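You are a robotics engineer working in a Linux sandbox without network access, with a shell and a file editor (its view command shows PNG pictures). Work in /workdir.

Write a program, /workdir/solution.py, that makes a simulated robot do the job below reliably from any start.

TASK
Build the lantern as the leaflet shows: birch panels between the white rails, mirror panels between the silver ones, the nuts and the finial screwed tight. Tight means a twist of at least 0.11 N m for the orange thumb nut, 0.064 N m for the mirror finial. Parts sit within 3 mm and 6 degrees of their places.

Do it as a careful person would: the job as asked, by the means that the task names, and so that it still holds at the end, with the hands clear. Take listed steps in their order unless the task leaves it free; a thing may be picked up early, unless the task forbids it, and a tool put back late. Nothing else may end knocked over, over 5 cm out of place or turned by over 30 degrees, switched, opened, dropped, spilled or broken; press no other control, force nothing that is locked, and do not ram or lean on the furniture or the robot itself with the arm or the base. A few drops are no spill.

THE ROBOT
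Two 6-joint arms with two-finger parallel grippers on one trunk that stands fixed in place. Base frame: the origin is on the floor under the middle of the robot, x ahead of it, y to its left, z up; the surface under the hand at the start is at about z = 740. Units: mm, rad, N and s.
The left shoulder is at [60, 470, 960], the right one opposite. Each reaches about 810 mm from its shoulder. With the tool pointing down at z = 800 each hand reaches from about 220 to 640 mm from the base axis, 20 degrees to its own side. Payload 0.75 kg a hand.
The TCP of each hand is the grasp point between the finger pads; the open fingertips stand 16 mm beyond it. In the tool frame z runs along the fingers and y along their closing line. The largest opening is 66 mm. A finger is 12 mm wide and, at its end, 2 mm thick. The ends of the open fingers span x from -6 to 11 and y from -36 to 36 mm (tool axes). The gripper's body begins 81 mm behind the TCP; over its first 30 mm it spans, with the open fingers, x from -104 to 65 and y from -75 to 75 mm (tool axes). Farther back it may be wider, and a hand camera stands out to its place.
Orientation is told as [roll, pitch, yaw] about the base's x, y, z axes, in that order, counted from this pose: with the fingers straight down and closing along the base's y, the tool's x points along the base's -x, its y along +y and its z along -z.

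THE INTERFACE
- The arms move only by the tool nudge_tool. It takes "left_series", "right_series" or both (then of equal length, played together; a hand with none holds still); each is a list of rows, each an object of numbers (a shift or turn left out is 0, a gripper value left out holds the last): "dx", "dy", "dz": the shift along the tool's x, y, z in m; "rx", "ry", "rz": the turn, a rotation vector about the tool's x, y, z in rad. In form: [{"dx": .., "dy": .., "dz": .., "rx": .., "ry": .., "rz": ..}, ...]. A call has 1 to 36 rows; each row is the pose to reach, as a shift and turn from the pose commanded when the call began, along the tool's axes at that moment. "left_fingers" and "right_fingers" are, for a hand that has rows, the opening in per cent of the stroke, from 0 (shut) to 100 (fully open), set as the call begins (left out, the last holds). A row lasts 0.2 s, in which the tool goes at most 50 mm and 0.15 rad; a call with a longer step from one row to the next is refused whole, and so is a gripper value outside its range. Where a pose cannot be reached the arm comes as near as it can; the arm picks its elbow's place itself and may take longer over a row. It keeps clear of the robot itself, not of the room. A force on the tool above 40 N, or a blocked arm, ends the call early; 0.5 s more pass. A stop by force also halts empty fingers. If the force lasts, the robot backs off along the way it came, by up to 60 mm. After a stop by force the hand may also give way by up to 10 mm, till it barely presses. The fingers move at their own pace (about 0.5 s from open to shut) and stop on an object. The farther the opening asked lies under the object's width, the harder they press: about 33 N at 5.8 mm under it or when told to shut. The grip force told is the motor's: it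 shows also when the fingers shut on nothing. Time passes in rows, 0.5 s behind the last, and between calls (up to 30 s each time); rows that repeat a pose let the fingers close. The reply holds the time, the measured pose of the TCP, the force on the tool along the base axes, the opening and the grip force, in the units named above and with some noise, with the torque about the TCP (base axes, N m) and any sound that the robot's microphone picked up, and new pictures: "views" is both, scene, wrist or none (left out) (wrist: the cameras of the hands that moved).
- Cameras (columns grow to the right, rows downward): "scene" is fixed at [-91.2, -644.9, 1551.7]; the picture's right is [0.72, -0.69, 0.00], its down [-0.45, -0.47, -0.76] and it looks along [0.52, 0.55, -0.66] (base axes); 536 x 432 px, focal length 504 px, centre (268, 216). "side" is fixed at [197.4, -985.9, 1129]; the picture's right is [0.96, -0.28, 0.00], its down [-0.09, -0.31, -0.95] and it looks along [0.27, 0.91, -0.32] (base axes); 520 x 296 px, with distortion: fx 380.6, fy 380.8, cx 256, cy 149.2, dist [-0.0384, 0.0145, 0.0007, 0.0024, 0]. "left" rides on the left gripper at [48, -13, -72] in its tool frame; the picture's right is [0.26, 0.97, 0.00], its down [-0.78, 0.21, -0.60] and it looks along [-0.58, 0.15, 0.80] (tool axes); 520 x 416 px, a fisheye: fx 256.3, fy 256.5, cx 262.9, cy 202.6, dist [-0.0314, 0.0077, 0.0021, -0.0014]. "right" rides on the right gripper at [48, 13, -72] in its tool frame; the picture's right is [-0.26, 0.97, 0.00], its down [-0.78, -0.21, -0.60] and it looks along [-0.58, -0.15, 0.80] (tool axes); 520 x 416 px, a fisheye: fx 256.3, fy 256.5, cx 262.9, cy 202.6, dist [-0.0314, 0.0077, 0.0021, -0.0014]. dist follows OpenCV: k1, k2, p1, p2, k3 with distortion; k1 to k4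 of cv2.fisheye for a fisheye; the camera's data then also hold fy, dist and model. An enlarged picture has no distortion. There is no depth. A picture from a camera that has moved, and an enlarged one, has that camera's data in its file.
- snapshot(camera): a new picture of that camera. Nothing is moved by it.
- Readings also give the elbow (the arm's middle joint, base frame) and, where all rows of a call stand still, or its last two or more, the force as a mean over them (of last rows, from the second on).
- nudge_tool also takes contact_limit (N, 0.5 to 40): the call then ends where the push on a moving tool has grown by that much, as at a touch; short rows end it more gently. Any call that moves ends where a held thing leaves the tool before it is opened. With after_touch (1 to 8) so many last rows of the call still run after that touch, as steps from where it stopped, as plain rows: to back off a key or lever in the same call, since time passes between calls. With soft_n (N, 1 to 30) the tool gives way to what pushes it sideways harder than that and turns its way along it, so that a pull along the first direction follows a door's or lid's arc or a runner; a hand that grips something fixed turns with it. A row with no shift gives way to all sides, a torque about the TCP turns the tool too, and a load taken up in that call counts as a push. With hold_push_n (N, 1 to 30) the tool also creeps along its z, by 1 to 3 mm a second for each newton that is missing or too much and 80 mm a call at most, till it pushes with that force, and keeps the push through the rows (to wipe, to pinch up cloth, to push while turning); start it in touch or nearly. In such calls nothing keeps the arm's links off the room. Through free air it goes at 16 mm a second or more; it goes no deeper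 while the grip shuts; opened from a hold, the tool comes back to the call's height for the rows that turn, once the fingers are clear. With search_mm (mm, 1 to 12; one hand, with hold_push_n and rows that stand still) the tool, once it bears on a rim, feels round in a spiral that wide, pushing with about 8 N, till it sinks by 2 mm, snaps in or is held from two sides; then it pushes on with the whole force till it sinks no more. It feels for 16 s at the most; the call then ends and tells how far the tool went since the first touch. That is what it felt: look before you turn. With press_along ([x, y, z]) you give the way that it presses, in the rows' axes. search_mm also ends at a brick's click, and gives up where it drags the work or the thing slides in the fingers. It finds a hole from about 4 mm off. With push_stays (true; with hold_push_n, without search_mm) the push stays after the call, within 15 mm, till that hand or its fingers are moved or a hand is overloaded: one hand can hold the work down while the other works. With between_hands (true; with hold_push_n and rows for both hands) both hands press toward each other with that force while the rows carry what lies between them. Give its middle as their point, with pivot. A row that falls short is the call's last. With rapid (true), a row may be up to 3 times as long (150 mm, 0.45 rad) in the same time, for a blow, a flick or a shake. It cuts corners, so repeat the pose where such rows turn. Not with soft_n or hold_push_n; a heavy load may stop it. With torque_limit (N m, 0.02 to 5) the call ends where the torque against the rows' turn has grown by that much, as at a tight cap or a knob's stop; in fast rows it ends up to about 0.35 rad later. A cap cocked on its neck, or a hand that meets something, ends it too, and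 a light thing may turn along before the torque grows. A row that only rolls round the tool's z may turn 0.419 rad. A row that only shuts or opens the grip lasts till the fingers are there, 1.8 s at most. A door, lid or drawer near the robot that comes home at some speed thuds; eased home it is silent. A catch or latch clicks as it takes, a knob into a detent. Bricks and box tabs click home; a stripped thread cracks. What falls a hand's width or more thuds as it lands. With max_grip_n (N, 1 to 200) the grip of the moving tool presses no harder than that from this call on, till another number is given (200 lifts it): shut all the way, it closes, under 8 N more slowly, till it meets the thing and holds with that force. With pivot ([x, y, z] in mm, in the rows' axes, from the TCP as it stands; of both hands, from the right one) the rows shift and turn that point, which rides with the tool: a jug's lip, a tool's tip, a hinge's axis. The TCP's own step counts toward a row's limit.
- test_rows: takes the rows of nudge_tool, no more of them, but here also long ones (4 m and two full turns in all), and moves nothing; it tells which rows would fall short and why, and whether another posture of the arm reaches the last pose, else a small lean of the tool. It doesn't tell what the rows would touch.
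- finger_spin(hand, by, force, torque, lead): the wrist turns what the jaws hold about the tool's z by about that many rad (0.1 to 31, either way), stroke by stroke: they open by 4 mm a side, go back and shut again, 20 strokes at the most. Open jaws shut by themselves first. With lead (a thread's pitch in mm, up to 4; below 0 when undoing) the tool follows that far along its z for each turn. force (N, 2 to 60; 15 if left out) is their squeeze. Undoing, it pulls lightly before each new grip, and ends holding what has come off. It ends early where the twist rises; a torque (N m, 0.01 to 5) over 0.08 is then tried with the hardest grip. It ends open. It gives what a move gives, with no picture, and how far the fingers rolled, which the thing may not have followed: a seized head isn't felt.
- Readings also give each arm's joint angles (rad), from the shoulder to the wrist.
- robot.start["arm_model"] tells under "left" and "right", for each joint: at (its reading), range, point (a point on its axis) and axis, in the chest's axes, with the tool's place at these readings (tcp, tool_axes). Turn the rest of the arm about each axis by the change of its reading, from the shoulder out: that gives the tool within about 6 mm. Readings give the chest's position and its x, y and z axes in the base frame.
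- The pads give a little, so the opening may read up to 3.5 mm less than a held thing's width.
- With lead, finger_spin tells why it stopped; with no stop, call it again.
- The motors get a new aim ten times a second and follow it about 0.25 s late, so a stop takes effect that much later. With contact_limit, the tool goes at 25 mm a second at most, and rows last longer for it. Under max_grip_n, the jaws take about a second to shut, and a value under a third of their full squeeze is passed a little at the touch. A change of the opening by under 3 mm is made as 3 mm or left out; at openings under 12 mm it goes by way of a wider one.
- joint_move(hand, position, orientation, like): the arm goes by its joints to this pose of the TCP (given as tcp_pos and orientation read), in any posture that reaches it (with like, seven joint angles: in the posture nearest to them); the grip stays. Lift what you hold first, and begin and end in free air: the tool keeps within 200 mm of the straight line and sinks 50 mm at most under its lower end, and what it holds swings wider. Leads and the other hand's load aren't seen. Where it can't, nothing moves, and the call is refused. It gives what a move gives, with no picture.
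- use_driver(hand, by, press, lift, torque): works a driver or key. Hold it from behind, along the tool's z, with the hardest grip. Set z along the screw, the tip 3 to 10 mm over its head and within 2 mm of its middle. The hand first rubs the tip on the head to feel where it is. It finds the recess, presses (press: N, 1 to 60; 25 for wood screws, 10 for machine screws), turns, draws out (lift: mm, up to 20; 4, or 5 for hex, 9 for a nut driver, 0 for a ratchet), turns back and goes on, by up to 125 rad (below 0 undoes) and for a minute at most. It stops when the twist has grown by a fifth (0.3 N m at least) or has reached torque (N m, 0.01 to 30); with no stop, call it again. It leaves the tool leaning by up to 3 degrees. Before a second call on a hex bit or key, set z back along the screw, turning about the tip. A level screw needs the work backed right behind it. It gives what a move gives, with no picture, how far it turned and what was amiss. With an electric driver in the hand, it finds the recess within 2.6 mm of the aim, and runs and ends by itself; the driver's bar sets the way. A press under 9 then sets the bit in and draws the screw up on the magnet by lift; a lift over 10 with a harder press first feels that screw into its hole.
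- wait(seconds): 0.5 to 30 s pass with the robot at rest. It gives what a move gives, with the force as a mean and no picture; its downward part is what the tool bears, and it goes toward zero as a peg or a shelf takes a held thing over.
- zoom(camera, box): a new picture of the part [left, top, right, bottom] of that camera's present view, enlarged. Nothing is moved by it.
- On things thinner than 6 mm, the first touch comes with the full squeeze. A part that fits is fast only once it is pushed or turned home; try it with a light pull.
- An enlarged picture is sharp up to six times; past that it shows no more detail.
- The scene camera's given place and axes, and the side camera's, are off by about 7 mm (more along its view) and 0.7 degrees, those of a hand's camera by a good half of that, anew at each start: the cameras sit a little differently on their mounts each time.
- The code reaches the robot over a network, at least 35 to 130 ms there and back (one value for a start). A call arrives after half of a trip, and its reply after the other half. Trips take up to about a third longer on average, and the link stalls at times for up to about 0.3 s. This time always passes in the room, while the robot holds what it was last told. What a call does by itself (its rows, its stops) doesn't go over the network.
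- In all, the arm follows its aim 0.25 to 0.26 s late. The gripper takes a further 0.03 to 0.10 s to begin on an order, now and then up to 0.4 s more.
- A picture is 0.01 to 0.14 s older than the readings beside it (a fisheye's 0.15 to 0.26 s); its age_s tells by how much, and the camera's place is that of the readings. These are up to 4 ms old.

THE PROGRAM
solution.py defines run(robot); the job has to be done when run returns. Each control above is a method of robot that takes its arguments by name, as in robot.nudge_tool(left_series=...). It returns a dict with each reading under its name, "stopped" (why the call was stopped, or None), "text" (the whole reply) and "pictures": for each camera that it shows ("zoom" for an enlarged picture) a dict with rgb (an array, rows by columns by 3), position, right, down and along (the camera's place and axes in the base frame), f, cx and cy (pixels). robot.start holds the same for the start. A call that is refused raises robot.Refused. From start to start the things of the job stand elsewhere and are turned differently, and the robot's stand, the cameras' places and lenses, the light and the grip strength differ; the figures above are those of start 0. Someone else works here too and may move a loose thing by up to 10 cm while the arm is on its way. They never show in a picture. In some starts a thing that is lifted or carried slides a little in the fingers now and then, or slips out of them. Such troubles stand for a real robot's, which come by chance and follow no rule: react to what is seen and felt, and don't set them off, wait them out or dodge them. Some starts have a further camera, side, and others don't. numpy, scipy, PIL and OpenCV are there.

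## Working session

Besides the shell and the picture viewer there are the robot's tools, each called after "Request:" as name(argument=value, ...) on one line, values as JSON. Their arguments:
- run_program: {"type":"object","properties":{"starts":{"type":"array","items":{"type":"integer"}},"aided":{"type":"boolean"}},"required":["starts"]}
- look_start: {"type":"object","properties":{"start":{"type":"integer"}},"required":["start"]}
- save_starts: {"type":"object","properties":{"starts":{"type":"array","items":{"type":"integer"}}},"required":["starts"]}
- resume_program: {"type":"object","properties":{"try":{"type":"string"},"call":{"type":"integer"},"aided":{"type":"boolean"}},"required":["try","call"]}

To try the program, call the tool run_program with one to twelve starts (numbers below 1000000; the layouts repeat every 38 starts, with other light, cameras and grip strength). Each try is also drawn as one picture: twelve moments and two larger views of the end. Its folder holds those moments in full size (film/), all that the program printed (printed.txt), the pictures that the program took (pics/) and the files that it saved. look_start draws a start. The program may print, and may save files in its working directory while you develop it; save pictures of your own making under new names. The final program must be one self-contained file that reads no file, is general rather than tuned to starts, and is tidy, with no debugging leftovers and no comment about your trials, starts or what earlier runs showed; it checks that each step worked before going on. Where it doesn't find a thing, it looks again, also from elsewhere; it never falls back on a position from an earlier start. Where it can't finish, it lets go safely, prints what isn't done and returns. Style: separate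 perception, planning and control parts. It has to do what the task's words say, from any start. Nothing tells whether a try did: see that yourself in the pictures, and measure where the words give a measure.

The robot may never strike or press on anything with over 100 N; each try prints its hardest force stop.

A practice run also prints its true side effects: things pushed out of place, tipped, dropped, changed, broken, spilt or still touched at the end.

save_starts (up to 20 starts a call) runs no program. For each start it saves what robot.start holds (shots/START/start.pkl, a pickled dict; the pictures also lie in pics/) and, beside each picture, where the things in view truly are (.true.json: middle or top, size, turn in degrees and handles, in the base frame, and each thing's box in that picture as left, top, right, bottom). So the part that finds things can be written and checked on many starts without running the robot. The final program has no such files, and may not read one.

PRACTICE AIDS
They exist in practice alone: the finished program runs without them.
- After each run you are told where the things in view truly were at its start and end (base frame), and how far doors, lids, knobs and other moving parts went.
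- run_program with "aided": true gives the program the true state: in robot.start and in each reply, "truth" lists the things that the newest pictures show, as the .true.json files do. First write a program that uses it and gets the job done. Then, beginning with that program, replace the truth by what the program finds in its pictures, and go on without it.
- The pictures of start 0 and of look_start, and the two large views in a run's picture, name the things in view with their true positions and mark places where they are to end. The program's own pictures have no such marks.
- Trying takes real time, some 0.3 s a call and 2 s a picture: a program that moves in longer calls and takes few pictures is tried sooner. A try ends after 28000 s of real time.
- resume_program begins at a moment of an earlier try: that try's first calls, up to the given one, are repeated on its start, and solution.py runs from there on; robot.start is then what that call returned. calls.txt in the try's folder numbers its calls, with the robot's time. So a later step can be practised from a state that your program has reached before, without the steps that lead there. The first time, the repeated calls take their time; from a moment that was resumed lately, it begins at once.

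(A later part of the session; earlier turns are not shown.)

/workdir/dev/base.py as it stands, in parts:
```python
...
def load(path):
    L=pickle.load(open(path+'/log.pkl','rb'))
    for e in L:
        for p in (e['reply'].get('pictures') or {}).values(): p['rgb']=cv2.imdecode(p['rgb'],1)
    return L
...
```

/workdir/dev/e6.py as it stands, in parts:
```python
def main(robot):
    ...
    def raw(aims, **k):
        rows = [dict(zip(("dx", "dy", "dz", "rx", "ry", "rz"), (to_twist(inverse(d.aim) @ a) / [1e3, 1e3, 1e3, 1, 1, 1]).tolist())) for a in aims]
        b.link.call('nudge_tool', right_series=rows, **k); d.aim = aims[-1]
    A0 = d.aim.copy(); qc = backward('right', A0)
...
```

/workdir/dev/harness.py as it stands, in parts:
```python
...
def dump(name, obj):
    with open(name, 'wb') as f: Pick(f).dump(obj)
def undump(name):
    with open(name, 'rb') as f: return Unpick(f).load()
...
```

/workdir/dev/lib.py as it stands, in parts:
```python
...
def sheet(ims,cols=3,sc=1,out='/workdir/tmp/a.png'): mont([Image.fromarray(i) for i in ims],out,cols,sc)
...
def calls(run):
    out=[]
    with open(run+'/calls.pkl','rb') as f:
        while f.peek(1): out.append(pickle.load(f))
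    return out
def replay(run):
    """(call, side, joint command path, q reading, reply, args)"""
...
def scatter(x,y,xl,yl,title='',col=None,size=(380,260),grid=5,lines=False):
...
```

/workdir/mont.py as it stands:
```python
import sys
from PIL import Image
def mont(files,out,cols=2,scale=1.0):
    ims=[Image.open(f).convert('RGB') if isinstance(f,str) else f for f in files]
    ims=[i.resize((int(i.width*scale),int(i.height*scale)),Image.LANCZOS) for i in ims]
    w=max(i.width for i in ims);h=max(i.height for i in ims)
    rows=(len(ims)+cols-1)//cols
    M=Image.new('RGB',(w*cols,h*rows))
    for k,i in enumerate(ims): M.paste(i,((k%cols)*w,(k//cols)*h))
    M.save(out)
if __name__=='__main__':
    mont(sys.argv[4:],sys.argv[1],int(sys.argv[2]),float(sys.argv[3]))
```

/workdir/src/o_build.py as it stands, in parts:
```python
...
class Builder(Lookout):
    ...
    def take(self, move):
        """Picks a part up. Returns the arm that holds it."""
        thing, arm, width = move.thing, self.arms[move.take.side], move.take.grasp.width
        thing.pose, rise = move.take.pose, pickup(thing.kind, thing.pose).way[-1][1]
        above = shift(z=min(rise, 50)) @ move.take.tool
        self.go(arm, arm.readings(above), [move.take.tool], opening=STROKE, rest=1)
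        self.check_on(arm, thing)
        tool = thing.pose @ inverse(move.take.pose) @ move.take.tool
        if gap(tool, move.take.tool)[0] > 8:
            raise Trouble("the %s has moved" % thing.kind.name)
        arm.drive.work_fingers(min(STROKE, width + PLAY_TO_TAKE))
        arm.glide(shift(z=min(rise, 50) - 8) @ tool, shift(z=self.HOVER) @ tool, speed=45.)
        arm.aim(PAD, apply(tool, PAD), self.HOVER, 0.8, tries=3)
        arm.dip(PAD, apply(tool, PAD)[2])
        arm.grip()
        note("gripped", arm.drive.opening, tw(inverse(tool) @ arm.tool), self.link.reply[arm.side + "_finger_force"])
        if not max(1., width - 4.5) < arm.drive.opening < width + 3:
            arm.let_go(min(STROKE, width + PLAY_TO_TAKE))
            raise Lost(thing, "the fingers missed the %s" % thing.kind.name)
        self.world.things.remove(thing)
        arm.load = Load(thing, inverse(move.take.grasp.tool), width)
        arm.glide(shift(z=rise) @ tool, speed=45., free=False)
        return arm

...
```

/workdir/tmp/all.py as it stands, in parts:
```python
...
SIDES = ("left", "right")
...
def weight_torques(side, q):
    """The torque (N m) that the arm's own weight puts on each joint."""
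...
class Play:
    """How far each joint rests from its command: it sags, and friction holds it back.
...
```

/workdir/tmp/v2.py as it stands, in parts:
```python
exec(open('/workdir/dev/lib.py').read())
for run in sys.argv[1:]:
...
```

```bash
cd /workdir; for s in 38 76 114; do echo == $s; awk '$1>63' runs/015_start$s/log.txt | grep -v "anchor\|aim\|travel\|regrip\|held\|watch" | sed 's/array//; s/\[(//; s/)\]//; s/  */ /g; s/; the commanded.*//' | cut -c1-200; done; grep -E "held|seen|grip" runs/015_start0/log.txt
```

```text
== 38
 65 119.9 seen nut 0.96 67 [-0.28 0.77 0.61 0.04 -0.01 0. ]
 72 127.4 gripped 19.70 [ 0.12 -0.28 -0.74 0.03 1.18 0.27] 33.20
 86 145.6 PECK [ 0.38 0.86 -0.63] ([-54.8, 35.6, 138.2]), 87.0, 0 Fz 5.8 Tz -0.02 T6 0.021 w 19.7 grip 32.9
 88 147.7 TURN 40 z -0.88 m 0.66 ([-55.7, 35.1, 138.2]), 48.0, 0 tool [0.64 0.5 0.06] Fz 2.5 Tz 0.08 T6 -0.081 w 19.7 grip 32.7
 89 148.8 PULL 0.51 Fz -5.4 Tz 0.00 T6 -0.004 w 19.7 grip 33.5
 89 148.8 CHECKPOINT engaged cpu 27.96 wall 445.84
 92 157.6 REST z -1.66 m 0.84 ([-55.7, 35.1, 137.2]), 140.0, 0 tool [-0.38 0.8 -0.85] Fz -2.3 Tz 0.05 T6 -0.054 w 19.4 grip 33.0
 98 180.0 STROKE g 10 turned 310 z -2.37 m 0.64 ([-55.7, 35.1, 137.2]), -171.0, 0 tool [ 1.02 1.02 -1.59] Fz -1.8 Tz 0.03 T6 -0.029 w 20.0 grip 8.4
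 104 202.4 STROKE g 10 turned 310 z -3.25 m 0.91 ([-55.7, 35.1, 136.2]), -123.0, 0 tool [ 1.02 1.39 -2.3 ] Fz -0.3 Tz 0.06 T6 -0.050 w 20.1 grip 9.2
 110 224.7 STROKE g 10 turned 310 z -4.00 m 0.57 ([-54.8, 35.6, 135.2]), -74.0, 0 tool [ 0.37 1.52 -3.61] Fz -2.5 Tz 0.07 T6 -0.066 w 20.4 grip 8.7
 116 246.9 STROKE g 10 turned 310 z -4.50 m 0.52 ([-54.8, 35.6, 134.2]), -26.0, 0 tool [ 0.2 1.2 -4.41] Fz -2.4 Tz 0.05 T6 -0.052 w 20.6 grip 8.8
 122 269.2 STROKE g 10 turned 310 z -5.75 m 0.94 ([-55.7, 35.1, 133.2]), 25.0, 0 tool [ 0.45 1.26 -4.51] Fz 0.4 Tz 0.07 T6 -0.060 w 20.7 grip 9.5
 128 291.7 STROKE g 10 turned 309 z -6.81 m 0.59 ([-54.8, 35.6, 132.2]), 98.0, 0 tool [-1.71 0.79 -5.76] Fz -2.0 Tz 0.13 T6 -0.122 w 20.0 grip 8.5
 134 317.9 STROKE g 10 turned 310 z -7.07 m 0.44 ([-53.9, 36.1, 132.2]), 90.0, 0 tool [ 0.11 1.83 -5.96] Fz -1.4 Tz 0.02 T6 -0.019 w 20.4 grip 8.8
 139 336.7 STROKE g 10 turned 134 z -6.57 m 0.12 ([-68.7, 35.7, 133.2]), 91.0, 6 tool [ 3.21 4.78 -3.12] Fz 0.0 Tz 0.02 T6 -0.026 w 0.0 grip 17.2
 143 348.7 STROKE g 6 turned 34 z -6.99 m 0.64 ([-55.7, 35.1, 132.2]), 92.0, 0 tool [-0.84 2.54 -7.88] Fz -0.9 Tz 0.05 T6 -0.045 w 20.6 grip 6.1
 147 357.3 STROKE g 15 turned 34 z -6.85 m 0.64 ([-55.7, 35.1, 132.2]), 85.0, 0 tool [-0.35 2.63 -8.47] Fz -1.3 Tz 0.10 T6 -0.102 w 20.6 grip 16.7
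 151 365.6 STROKE g 22 turned 34 z -6.76 m 0.71 ([-54.8, 35.6, 132.2]), 85.0, 0 tool [-0.53 4.2 -9.11] Fz -2.4 Tz 0.13 T6 -0.129 w 20.5 grip 21.7
 155 373.2 STROKE g 200 turned 33 z -6.52 m 0.76 ([-54.8, 35.6, 133.2]), 84.0, 0 tool [-0.09 3.84 -8.77] Fz -3.1 Tz 0.24 T6 -0.239 w 20.4 grip 33.4
 159 380.9 STROKE g 200 turned 33 z -6.46 m 0.38 ([-53.9, 36.1, 132.2]), 84.0, 0 tool [-0.07 4.39 -8.69] Fz -2.6 Tz 0.25 T6 -0.250 w 20.4 grip 32.5
 159 380.9 END cpu 30.23 wall 1140.08
== 76
 65 123.6 seen nut 0.82 68 [-1.2 -0.99 -0.05 -0.07 -0.03 -0. ]
 72 130.9 gripped 19.60 [ 0.92 0.02 -0.67 0.39 -0.43 -0.62] 28.70
 89 152.8 PECK [ 0.46 -0.15 -1.16] ([ 2. , -65. , 135.9]), 135.0, 0 Fz 4.0 Tz -0.04 T6 0.056 w 19.4 grip 29.1
 91 155.0 TURN 40 z -0.80 m 0.97 ([ 1.5, -64.1, 135.9]), 95.0, 0 tool [-1. -0.27 0.09] Fz 1.8 Tz 0.13 T6 0.075 w 19.4 grip 28.9
 92 156.1 PULL 0.48 Fz -5.3 Tz -0.04 T6 0.025 w 19.4 grip 29.0
 92 156.1 CHECKPOINT engaged cpu 28.23 wall 467.39
 94 159.9 REST z -0.28 m 0.93 ([ 1.5, -64.1, 135.9]), -5.0, 0 tool [0.48 0.14 0.53] Fz -2.0 Tz 0.12 T6 0.011 w 19.4 grip 29.1
 98 173.2 STROKE g 10 turned 140 z -0.55 m 0.96 ([ 0.6, -64.6, 135.9]), -145.0, 0 tool [ 0.21 -0.29 0.49] Fz 0.0 Tz 0.08 T6 0.064 w 20.2 grip 7.9
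 102 187.5 STROKE g 10 turned 141 z -0.68 m 0.86 ([ 0.6, -64.6, 134.9]), 81.0, 0 tool [ 0.1 -0.73 2.08] Fz 0.8 Tz 0.07 T6 0.058 w 20.0 grip 8.6
 106 201.4 STROKE g 10 turned 141 z -1.28 m 0.68 ([ 0.6, -64.6, 134.9]), -59.0, 0 tool [0.11 0.03 1.64] Fz -0.7 Tz 0.11 T6 0.013 w 20.4 grip 8.6
 110 214.5 STROKE g 10 turned 140 z -1.63 m 1.00 ([ 0.6, -64.6, 133.9]), 162.0, 0 tool [-0.35 -0.49 -1.11] Fz 0.0 Tz 0.08 T6 0.053 w 20.6 grip 8.2
 114 228.7 STROKE g 10 turned 140 z -1.92 m 0.91 ([ 0.6, -64.6, 133.9]), 19.0, 0 tool [ 0.01 -1.6 0.47] Fz 0.3 Tz 0.09 T6 0.016 w 20.8 grip 8.4
 118 241.8 STROKE g 10 turned 140 z -2.10 m 0.92 ([ 1.5, -64.1, 133.9]), -125.0, 0 tool [ 0.05 -0.05 -1.74] Fz 0.2 Tz 0.08 T6 0.059 w 20.6 grip 8.3
 122 256.1 STROKE g 10 turned 140 z -2.85 m 0.76 ([ 0.6, -64.6, 132.9]), 94.0, 0 tool [ 0.11 -1.35 0.99] Fz 0.2 Tz 0.10 T6 -0.011 w 20.2 grip 8.4
 126 270.7 STROKE g 10 turned 140 z -3.18 m 1.00 ([ 0.6, -64.6, 132.9]), -47.0, 0 tool [-0.11 -0.63 -2.98] Fz 0.5 Tz 0.10 T6 0.034 w 19.8 grip 8.7
 130 284.2 STROKE g 10 turned 140 z -3.28 m 0.89 ([ 1. , -63.3, 133.9]), 173.0, 1 tool [ 0.36 0.56 -3.32] Fz 1.0 Tz 0.10 T6 0.040 w 20.0 grip 7.9
 134 298.5 STROKE g 10 turned 140 z -3.92 m 0.89 ([ 0.6, -64.6, 131.9]), 33.0, 0 tool [-0.24 -0.7 -3.27] Fz -0.7 Tz 0.09 T6 0.027 w 20.4 grip 7.8
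 138 310.7 STROKE g 10 turned 140 z -4.28 m 0.94 ([ 0.6, -64.6, 131.9]), -106.0, 0 tool [ 0.13 -0.5 -2.06] Fz -1.0 Tz 0.08 T6 0.026 w 20.4 grip 7.8
 142 323.4 STROKE g 10 turned 140 z -4.50 m 0.91 ([ 0.6, -64.6, 130.9]), 114.0, 0 tool [ 0.15 -0.74 -2.65] Fz -1.1 Tz 0.09 T6 0.063 w 20.6 grip 7.7
 146 337.4 STROKE g 10 turned 140 z -5.00 m 0.90 ([ 1. , -63.3, 131.9]), -29.0, 0 tool [ 0.13 0.33 -4.74] Fz -0.3 Tz 0.11 T6 0.025 w 20.8 grip 8.0
 150 349.7 STROKE g 10 turned 140 z -5.48 m 1.00 ([ 0.6, -64.6, 129.9]), -173.0, 0 tool [-0.02 -1.25 -3.66] Fz 0.4 Tz 0.09 T6 0.024 w 20.4 grip 8.7
 153 362.2 TEXT nudge_tool stopped in row 10 (right hand): the torque grew by the amount asked
 154 362.2 STROKE g 10 turned 57 z -5.63 m 0.94 ([ -2.1, -63.9, 129.9]), 131.0, 0 tool [-2.4 0.9 -5.92] Fz -0.6 Tz -0.15 T6 0.033 w 20.0 grip 8.3
 158 371.6 STROKE g 6 turned 34 z -5.73 m 0.97 ([ -0.7, -64.2, 129.9]), 131.0, 0 tool [-2.07 0.62 -9.86] Fz -3.9 Tz 0.13 T6 -0.049 w 20.8 grip 6.5
 162 379.9 STROKE g 15 turned 34 z -5.57 m 0.96 ([ -2.1, -63.9, 129.9]), 130.0, 0 tool [-1.71 1.65 -8.56] Fz -0.4 Tz 0.26 T6 -0.130 w 20.6 grip 14.5
 166 387.9 STROKE g 22 turned 34 z -5.49 m 0.96 ([ -2.1, -63.9, 129.9]), 130.0, 0 tool [-2.06 1.38 -8.58] Fz -3.0 Tz 0.28 T6 -0.162 w 20.4 grip 21.6
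 170 395.6 STROKE g 200 turned 34 z -5.49 m 0.93 ([ -2.1, -63.9, 129.9]), 130.0, 0 tool [-1.75 1.55 -7.47] Fz -0.7 Tz 0.32 T6 -0.179 w 20.2 grip 29.6
 174 403.3 STROKE g 200 turned 34 z -5.44 m 0.93 ([ -2.1, -63.9, 129.9]), 130.0, 0 tool [-2.05 1.38 -8.1 ] Fz -1.8 Tz 0.29 T6 -0.173 w 20.2 grip 29.0
 174 403.3 END cpu 31.13 wall 1258.00
== 114
 65 123.9 seen nut 0.85 60 [-1.34 -1.08 -0.67 -0.07 0.04 -0. ]
 72 131.3 gripped 19.50 [ 1.42 0.14 0.89 0.59 0.16 -0.13] 32.80
 88 150.9 PECK [ 0.57 -1.17 -0.18] ([ -0.6, -65.9, 137.7]), 39.0, 1 Fz 7.4 Tz -0.18 T6 0.114 w 19.1 grip 33.3
 90 153.1 TURN 40 z -0.97 m 0.52 ([ -0.1, -66.8, 136.7]), 0.0, 1 tool [-0.26 -1.93 -0.08] Fz 4.1 Tz 0.16 T6 -0.047 w 19.1 grip 32.8
 91 154.2 PULL 0.26 Fz -5.3 Tz -0.12 T6 -0.107 w 19.1 grip 33.0
 91 154.2 CHECKPOINT engaged cpu 27.49 wall 457.42
 93 155.7 REST z -0.38 m 0.87 ([ -0.3, -64.5, 137.7]), -10.0, 0 tool [-0.49 0.39 0.15] Fz 1.2 Tz 0.16 T6 0.083 w 19.1 grip 32.8
 97 164.4 STROKE g 10 turned 50 z -0.31 m 0.83 ([ -1.1, -65. , 136.7]), -54.0, 0 tool [-0.78 0.28 -1.7 ] Fz -0.5 Tz 0.13 T6 0.047 w 19.5 grip 9.8
 101 173.3 STROKE g 10 turned 50 z -0.43 m 0.83 ([ -0.6, -65.9, 136.7]), -103.0, 0 tool [-0.71 0.81 -1. ] Fz 0.4 Tz 0.14 T6 0.056 w 19.9 grip 9.9
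 105 182.3 STROKE g 10 turned 50 z -0.26 m 0.83 ([ 0.2, -65.4, 136.7]), -145.0, 0 tool [ 0.09 1.37 -1.16] Fz -0.1 Tz 0.17 T6 0.045 w 19.5 grip 9.5
 109 191.6 STROKE g 10 turned 50 z -0.27 m 0.76 ([ 0.2, -65.4, 136.7]), 167.0, 0 tool [-0.18 -0.66 -0.39] Fz 1.3 Tz 0.13 T6 0.017 w 19.9 grip 8.4
 113 202.2 STROKE g 10 turned 50 z -0.39 m 0.87 ([ -1.1, -65. , 136.7]), 124.0, 0 tool [-0.61 0.95 -1.7 ] Fz -0.1 Tz 0.17 T6 -0.043 w 19.5 grip 9.4
 117 211.3 STROKE g 10 turned 50 z -0.63 m 0.96 ([ -1.1, -65. , 135.7]), 77.0, 0 tool [-0.99 1.11 -2.1 ] Fz 0.3 Tz 0.17 T6 0.065 w 19.9 grip 8.3
 121 220.0 STROKE g 10 turned 50 z -0.83 m 0.90 ([ 0.2, -65.4, 136.7]), 29.0, 0 tool [-0.5 1.21 -0.49] Fz 1.2 Tz 0.13 T6 0.055 w 20.3 grip 8.6
 125 229.7 STROKE g 10 turned 50 z -1.03 m 0.87 ([ 0.2, -65.4, 136.7]), -20.0, 0 tool [ 0. 0.73 -1.38] Fz 0.4 Tz 0.17 T6 -0.042 w 20.3 grip 8.6
 129 238.9 STROKE g 10 turned 50 z -1.28 m 0.67 ([ 0.2, -65.4, 135.7]), -70.0, 0 tool [-0.61 -0.18 -1.68] Fz -0.1 Tz 0.16 T6 0.066 w 20.7 grip 9.0
 133 247.6 STROKE g 10 turned 50 z -1.43 m 0.93 ([ 0.2, -65.4, 135.7]), -120.0, 0 tool [-0.23 0.43 -1.2 ] Fz 0.2 Tz 0.15 T6 0.025 w 20.7 grip 9.3
 137 255.9 STROKE g 10 turned 50 z -1.41 m 0.88 ([ 0.2, -65.4, 135.7]), -170.0, 1 tool [-0.1 0.78 -3.23] Fz 0.3 Tz 0.18 T6 0.040 w 20.7 grip 9.6
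 141 264.4 STROKE g 10 turned 50 z -1.68 m 0.73 ([ -1.1, -65. , 135.7]), 139.0, 0 tool [-1.13 -0.5 -1.29] Fz -0.9 Tz 0.19 T6 0.017 w 20.3 grip 9.6
 145 272.4 STROKE g 10 turned 50 z -1.84 m 0.91 ([ -1.1, -65. , 134.7]), 87.0, 0 tool [-1.05 -0.19 -3.41] Fz -0.3 Tz 0.14 T6 0.047 w 19.9 grip 8.5
 149 280.3 STROKE g 10 turned 50 z -1.83 m 0.83 ([ -1.1, -65. , 134.7]), 37.0, 0 tool [-1.06 0.11 -4. ] Fz 1.0 Tz 0.13 T6 0.015 w 19.5 grip 8.5
 153 289.6 STROKE g 10 turned 50 z -2.09 m 0.96 ([ -1.1, -65. , 134.7]), -11.0, 0 tool [-1.14 -0.12 -2.61] Fz 1.0 Tz 0.16 T6 0.054 w 19.9 grip 8.9
 157 298.3 STROKE g 10 turned 50 z -2.23 m 0.88 ([ 0.2, -65.4, 134.7]), -59.0, 0 tool [-0.33 -0.3 -2.58] Fz 0.5 Tz 0.11 T6 0.044 w 20.3 grip 8.7
 161 307.2 STROKE g 10 turned 50 z -2.31 m 0.79 ([ -1.1, -65. , 134.7]), -101.0, 0 tool [-0.91 1.11 -3.37] Fz 0.3 Tz 0.15 T6 0.031 w 19.9 grip 9.2
 165 316.2 STROKE g 10 turned 50 z -2.45 m 0.77 ([ -1.1, -65. , 134.7]), -149.0, 0 tool [-0.9 0.23 -3.18] Fz 0.6 Tz 0.15 T6 0.005 w 20.3 grip 9.0
 169 325.0 STROKE g 10 turned 50 z -2.46 m 0.83 ([ -1.1, -65. , 134.7]), 167.0, 0 tool [-0.82 0.82 -4.11] Fz -0.1 Tz 0.17 T6 0.088 w 19.9 grip 8.2
 173 334.1 STROKE g 10 turned 50 z -2.66 m 0.88 ([ 0.2, -65.4, 134.7]), 126.0, 0 tool [-0.1 2.01 -3.38] Fz 0.4 Tz 0.16 T6 0.010 w 19.5 grip 9.1
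 177 343.0 STROKE g 10 turned 50 z -2.79 m 0.78 ([ 0.2, -65.4, 134.7]), 78.0, 0 tool [-0.54 -0.03 -2.18] Fz 0.5 Tz 0.17 T6 0.016 w 19.9 grip 8.6
 181 352.3 STROKE g 10 turned 50 z -2.77 m 0.76 ([ -1.1, -65. , 133.7]), 36.0, 0 tool [-0.95 1.53 -4.69] Fz -0.5 Tz 0.22 T6 -0.024 w 19.5 grip 8.7
 181 352.3 END cpu 29.95 wall 1093.93
  65  119.4 seen nut 0.99 67 [-0.61  0.89  0.2   0.04  0.   -0.  ]
  72  126.7 gripped 19.30 [-5.55  0.28  0.01  0.06  0.33  0.55] 33.20
  76  135.4 held nut 1 0.41 34 [ 1.06 -0.71  0.47] [ 0.05 -1.09  0.  ] [0.38 0.35 0.54]
  76  135.4 held nut 1 0.54 37 [ 0.09 -0.08  3.65] [-0.48 -0.18 -0.  ] [0.31 0.28 0.45]
  81  136.9 held nut 2 0.28 58 [ 0.34 -0.35 -1.24] [ 0.07  0.71 -0.  ] [0.26 0.29 0.22]
  82  136.9 held nut 1 0.31 36 [-0.05  0.01  0.09] [-0.    0.33  0.  ] [0.45 0.34 1.09]
  82  136.9 held nut 1 0.31 45 [-3.13  0.23  3.44] [-0.76 -0.1  -0.  ] [0.66 0.5  1.92]
```

```bash
cd /workdir && awk '$1>=63 && $1<=73' runs/015_start0/log.txt | cut -c1-150; sed -n 94,103p runs/015_start76/calls.txt; grep regrip runs/015_start76/log.txt | head -8 | cut -c1-80; python3 - <<'EOF'
exec(open('/workdir/dev/lib.py').read())
for n,s,Q,q,r,a in replay('runs/015_start0'):
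    if 64<=n<=73: print(n,s,len(Q),'cmd',(Q[-1]*1e3).round(1),'q-cmd',((q-Q[-1])*1e3).round(1), r[s+'_force'])
for n,name,a,r in calls('runs/015_start76'):
    if 95<=n<=102: print(n,name,len(a.get('right_series',[])),r.get('t'))
EOF
```

```text
  63   95.0 anchor right 0.92 498 [-0.4  -0.41 -0.02  0.01  0.03 -0.05]
  63   95.0 found candle 1.71 [-101.41  104.95] 1 47.14
  63   95.0 found roof 1.63 [-152.4 -161.4] 1 92.51
  63   95.0 found nut 1.59 [-338.1  -60.1] 3 150.32
  63   95.0 found post 1.59 [ 67.92 184.04] 6 109.33
  63   95.0 found post 1.57 [137.8  223.88] 5 64.64
  63   95.0 found nut 1.56 [-270.59  -11.2 ] 2 62.00
  63   95.0 found nut 1.53 [-384.38  -76.61] 1 27.77
  63   95.0 found post 1.51 [207.23 263.44] 4 64.11
  63   95.0 found post 1.51 [202.36 191.26] 3 56.04
  63   95.0 found post 1.50 [271.76 231.08] 2 55.94
  63   95.0 found frame 1.49 [-332.5  -215.01] 1 49.19
  63   95.0 found post 1.49 [133.06 151.09] 1 56.61
  63   95.0 found mirror panel 1.48 [230.82   0.17] 3 137.19
  63   95.0 found mirror panel 1.47 [309.92  44.62] 2 44.91
  63   95.0 found birch panel 1.46 [310.91 142.55] 3 79.33
  63   95.0 found birch panel 1.34 [233.16  97.88] 2 43.85
  63   95.0 found birch panel 1.28 [154.31  53.6 ] 1 44.59
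  63   95.0 found mirror panel 1.24 [386.97  89.47] 1 43.31
  63   95.0 found finial 1.21 [-264.46  -83.76] 1 45.74
  63   95.0 found mirror panel 1.06 [354.16  60.6 ] 0 3.33
  63   95.0 found nut 0.93 [149.52 206.49] 0 2.39
  63   95.0 found nut 0.86 [-264.81  -87.74] 0 -6.62
  63   95.0 found nut 0.83 [241.46 258.96] 0 15.88
  63   95.0 found nut 0.82 [217.53  -0.57] 0 -2.35
  63   95.0 found post 0.81 [247.05   5.4 ] 0 -1.91
  63   95.0 found nut 0.75 [208.94 237.27] 0 7.58
  63   95.0 found nut 0.74 [ -31.5  -289.06] 0 119.73
  63   95.0 found nut 0.73 [239.29   9.8 ] 0 -2.23
  63   95.0 found post 0.73 [219.29  -8.5 ] 0 -2.20
  63   95.0 missing {}
  63   95.0 CHECKPOINT ready cpu 26.30 wall 284.83
  63   95.0 range -165.00 145.00
  64  119.4 travel right 9 6.98 True
  65  119.4 seen nut 0.99 67 [-0.61  0.89  0.2   0.04  0.   -0.  ]
  67  122.4 aim right [ 0.18  0.   -4.91] 8.56
  68  123.1 aim right [0.15 0.   3.93] 8.61
  69  123.8 aim right [ 0.15  0.   -1.05] 8.20
  72  126.7 gripped 19.30 [-5.55  0.28  0.01  0.06  0.33  0.55] 33.20
  73  128.8 watch 1.62 False
94 160.0 s zoom
95 165.2 s nudge_tool
96 167.6 s nudge_tool
97 173.2 s nudge_tool
98 173.2 s zoom
99 178.5 s nudge_tool
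100 180.8 s nudge_tool
101 187.5 s nudge_tool
102 187.6 s zoom
103 192.8 s nudge_tool
  97  173.2 regrip [-0.41 -0.83 -0.75  0.06 -0.15 -0.28]
 101  187.5 regrip [-0.59 -0.17 -1.21 -0.01  0.01 -0.21]
 105  201.4 regrip [-0.3   0.32 -0.83  0.19 -0.21 -0.03]
 109  214.5 regrip [-0.72 -0.3  -0.27  0.21 -0.12 -0.2 ]
 113  228.7 regrip [-0.07 -0.11 -0.08  0.04 -0.2  -0.33]
 117  241.8 regrip [-0.29 -0.04 -1.15  0.17 -0.2  -0.27]
 121  256.1 regrip [-0.23  0.2  -0.9   0.29  0.11 -0.38]
 125  270.7 regrip [-0.14 -0.53 -0.9   0.34 -0.22 -0.19]
64 right 11 cmd [ 656.7  231.9 2153.5  100.4  765.3  127.5] q-cmd [ 1.7  4.5 -2.7  2.8  6.  -5.6] [1.2, 1.4, 2.2]
66 right 1 cmd [ 656.7  231.9 2153.5  100.4  765.3  127.5] q-cmd [ 1.3  4.6  1.2  2.6  2.5 -5.1] [1.5, 0.3, 2.7]
67 right 7 cmd [ 660.4  341.  2171.5  100.3  629.5  130.4] q-cmd [-1.3  4.6 -2.6 -2.   4.3  4. ] [1.6, 1.2, 3.4]
68 right 1 cmd [ 658.3  327.8 2129.7   98.3  633.5  134.4] q-cmd [ 1.1 17.5 14.7 -0.6 -0.   1.5] [-1.6, -1.5, -2.9]
69 right 1 cmd [ 658.6  327.5 2159.    97.8  633.1  135.9] q-cmd [ 0.8 17.9  1.5  0.1 -3.3 -2.8] [4.6, 3.4, -1.7]
70 right 1 cmd [ 658.5  327.6 2132.1   98.   629.5  133.1] q-cmd [ 0.1 17.8 10.6 -1.7  2.3  0.9] [-2.4, -2.1, -2.1]
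71 right 3 cmd [ 657.8  373.5 2131.9   96.4  631.5  134. ] q-cmd [ 1.6  1.2  9.8 -0.6  0.3 -0.9] [-1.9, -1.5, 2.9]
72 right 1 cmd [ 657.8  373.5 2131.9   96.4  631.5  134. ] q-cmd [ 1.   4.9  9.3 -0.3  0.1 -0.5] [-4.6, -3.5, 1.8]
73 right 8 cmd [ 660.4  197.6 2132.3   96.4  773.3  120.4] q-cmd [-3.  27.1  9.9  2.   3.  -6.9] [0.1, -1.1, -5.1]
95 nudge_tool 22 165.2
96 nudge_tool 1 167.6
97 nudge_tool 21 173.2
98 zoom 0 None
99 nudge_tool 22 178.5
100 nudge_tool 1 180.8
101 nudge_tool 21 187.5
102 zoom 0 None
```

```bash
cd /workdir && cat > tmp/t1.py <<'EOF'
exec(open('/workdir/dev/lib.py').read())
D=[]
for run in sorted(glob.glob('runs/013_*')):
    aims=set(int(l.split()[0])+1 for l in open(run+'/log.txt') if ' aim ' in l)
    prev={}
    for n,s,Q,q,r,a in replay(run):
        if s in prev and n in aims and len(Q)==1 and s+'_fingers' not in a:
            c0,q0=prev[s]; c=Q[-1]; tau=weight_torques(s,q); sag=Play.SAG*tau
            D.append((run[-2:]+s[0],n,c0,q0,c,q,sag,tau))
        prev[s]=(Q[-1],q)
pickle.dump(D,open('tmp/trims.pkl','wb'))
ims=[]
for key in sorted(set(d[0] for d in D)):
    E=[d for d in D if d[0]==key]
    x=np.array([(d[4]+d[6]-d[3])[2] for d in E])*1e3; y=np.array([(d[5]-d[3])[2] for d in E])*1e3
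    col=[(int(np.clip((d[3][2]-.6)*200,0,255)),0,255-int(np.clip((d[3][2]-.6)*200,0,255))) for d in E]
    ims.append(scatter(x,y,(-40,40),(-25,25),key+' elbow lead->moved',col))
sheet(ims,4)
EOF
python3 tmp/t1.py
```

```text
(no output)
```

View /workdir/tmp/a.png

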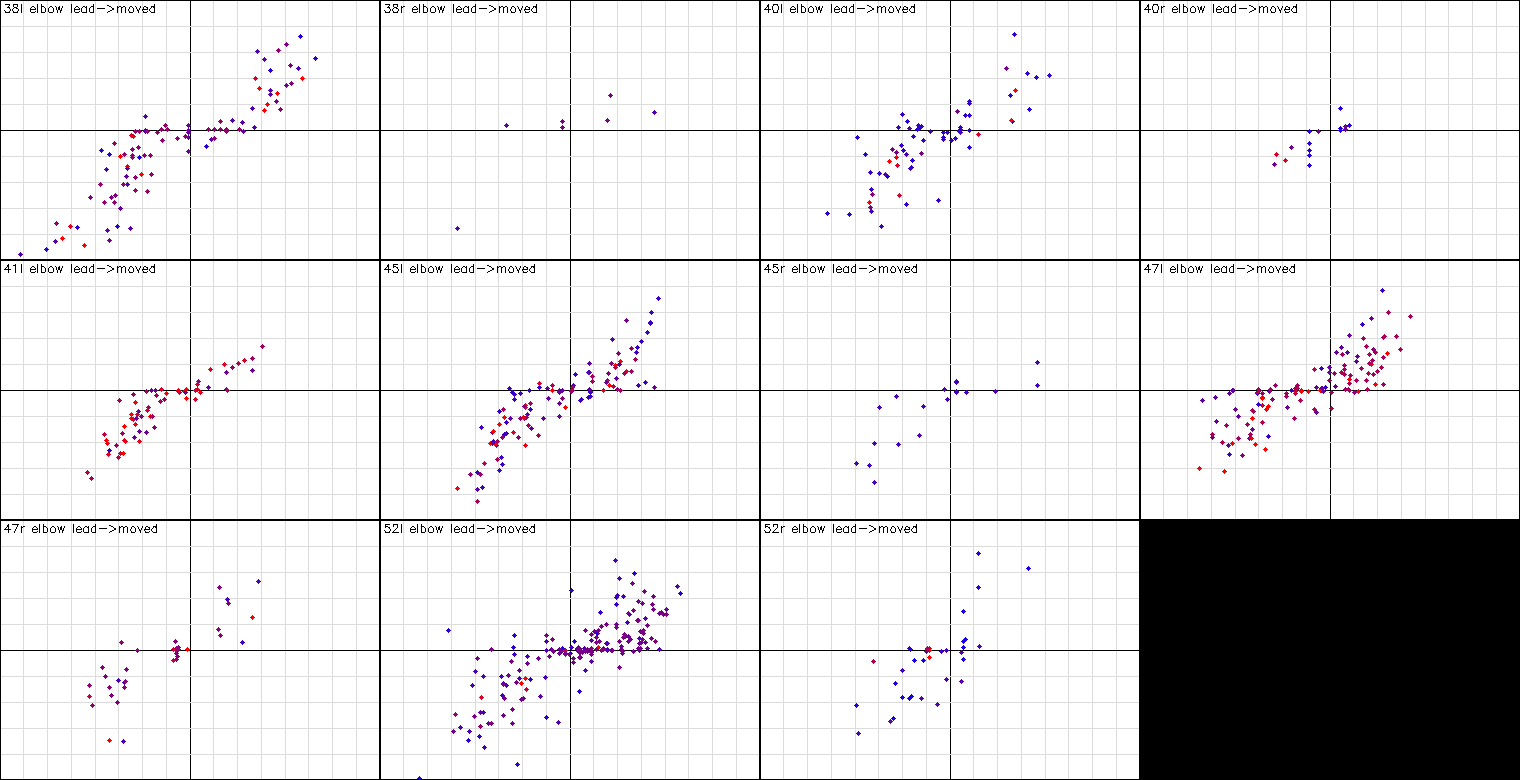

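```bash
cd /workdir && python3 - <<'EOF'
exec(open('/workdir/dev/lib.py').read())
for run in ('runs/013_start38','runs/013_start45','runs/013_start52'):
    for side in SIDES:
        L=np.array([undump(c).arms[side].drive.play.learnt[:3].ravel()*1e3 for c in sorted(glob.glob(run+'/cp*'))])
        print(run[-2:],side,'mean',L.mean(0),'sd',L.std(0))
D=pickle.load(open('tmp/trims.pkl','rb'))
for j in (0,2):
  for key in sorted(set(d[0] for d in D)):
    E=[d for d in D if d[0]==key]
    x=np.array([(d[4]+d[6]-d[3])[j] for d in E])*1e3; y=np.array([(d[5]-d[3])[j] for d in E])*1e3; t=np.array([d[7][j] for d in E])
    m=np.abs(y)>2.5
    if m.sum()>20:
        A=np.c_[np.ones(m.sum()),np.sign(y[m])]; c=np.linalg.lstsq(A,(x-y)[m],rcond=None)[0]; print(j,key,m.sum(),c,np.std(A@c-(x-y)[m]).round(1))
EOF
```

```text
38 left mean [ 1.07 -0.8   1.43  1.48 -1.84 -0.11] sd [1.   1.29 1.96 1.69 3.24 3.72]
38 right mean [-0.45 -1.2  -1.35  0.62  3.18  0.18] sd [1.18 0.89 1.27 1.27 1.67 2.26]
45 left mean [ 0.53 -1.19  2.7  -0.62 -0.68 -2.27] sd [0.88 0.73 2.31 1.55 2.84 1.76]
45 right mean [ 0.18 -1.6   0.04 -0.69 -0.48 -2.31] sd [1.13 0.42 2.08 0.83 2.55 1.42]
52 left mean [ 4.39 -0.81 -0.34 -1.03 -0.05 -4.08] sd [7.95 1.39 2.15 1.55 2.82 3.39]
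52 right mean [ 0.95 -1.81 -1.27 -2.09  2.86 -2.48] sd [1.58 0.95 2.09 1.92 2.76 2.02]
0 38l 26 [0.12 0.75] 2.0
0 45l 24 [0.1  1.23] 1.3
0 47l 52 [ 3.66 12.29] 11.8
0 52l 80 [-13.98  16.01] 8.6
2 38l 68 [1.7  6.08] 5.4
2 40l 47 [-0.42  2.3 ] 5.8
2 41l 41 [0.26 4.89] 2.3
2 45l 78 [0.   3.89] 3.4
2 47l 76 [-4.59  4.37] 4.6
2 47r 22 [-3.7   4.49] 4.6
2 52l 98 [0.29 3.98] 7.4
```

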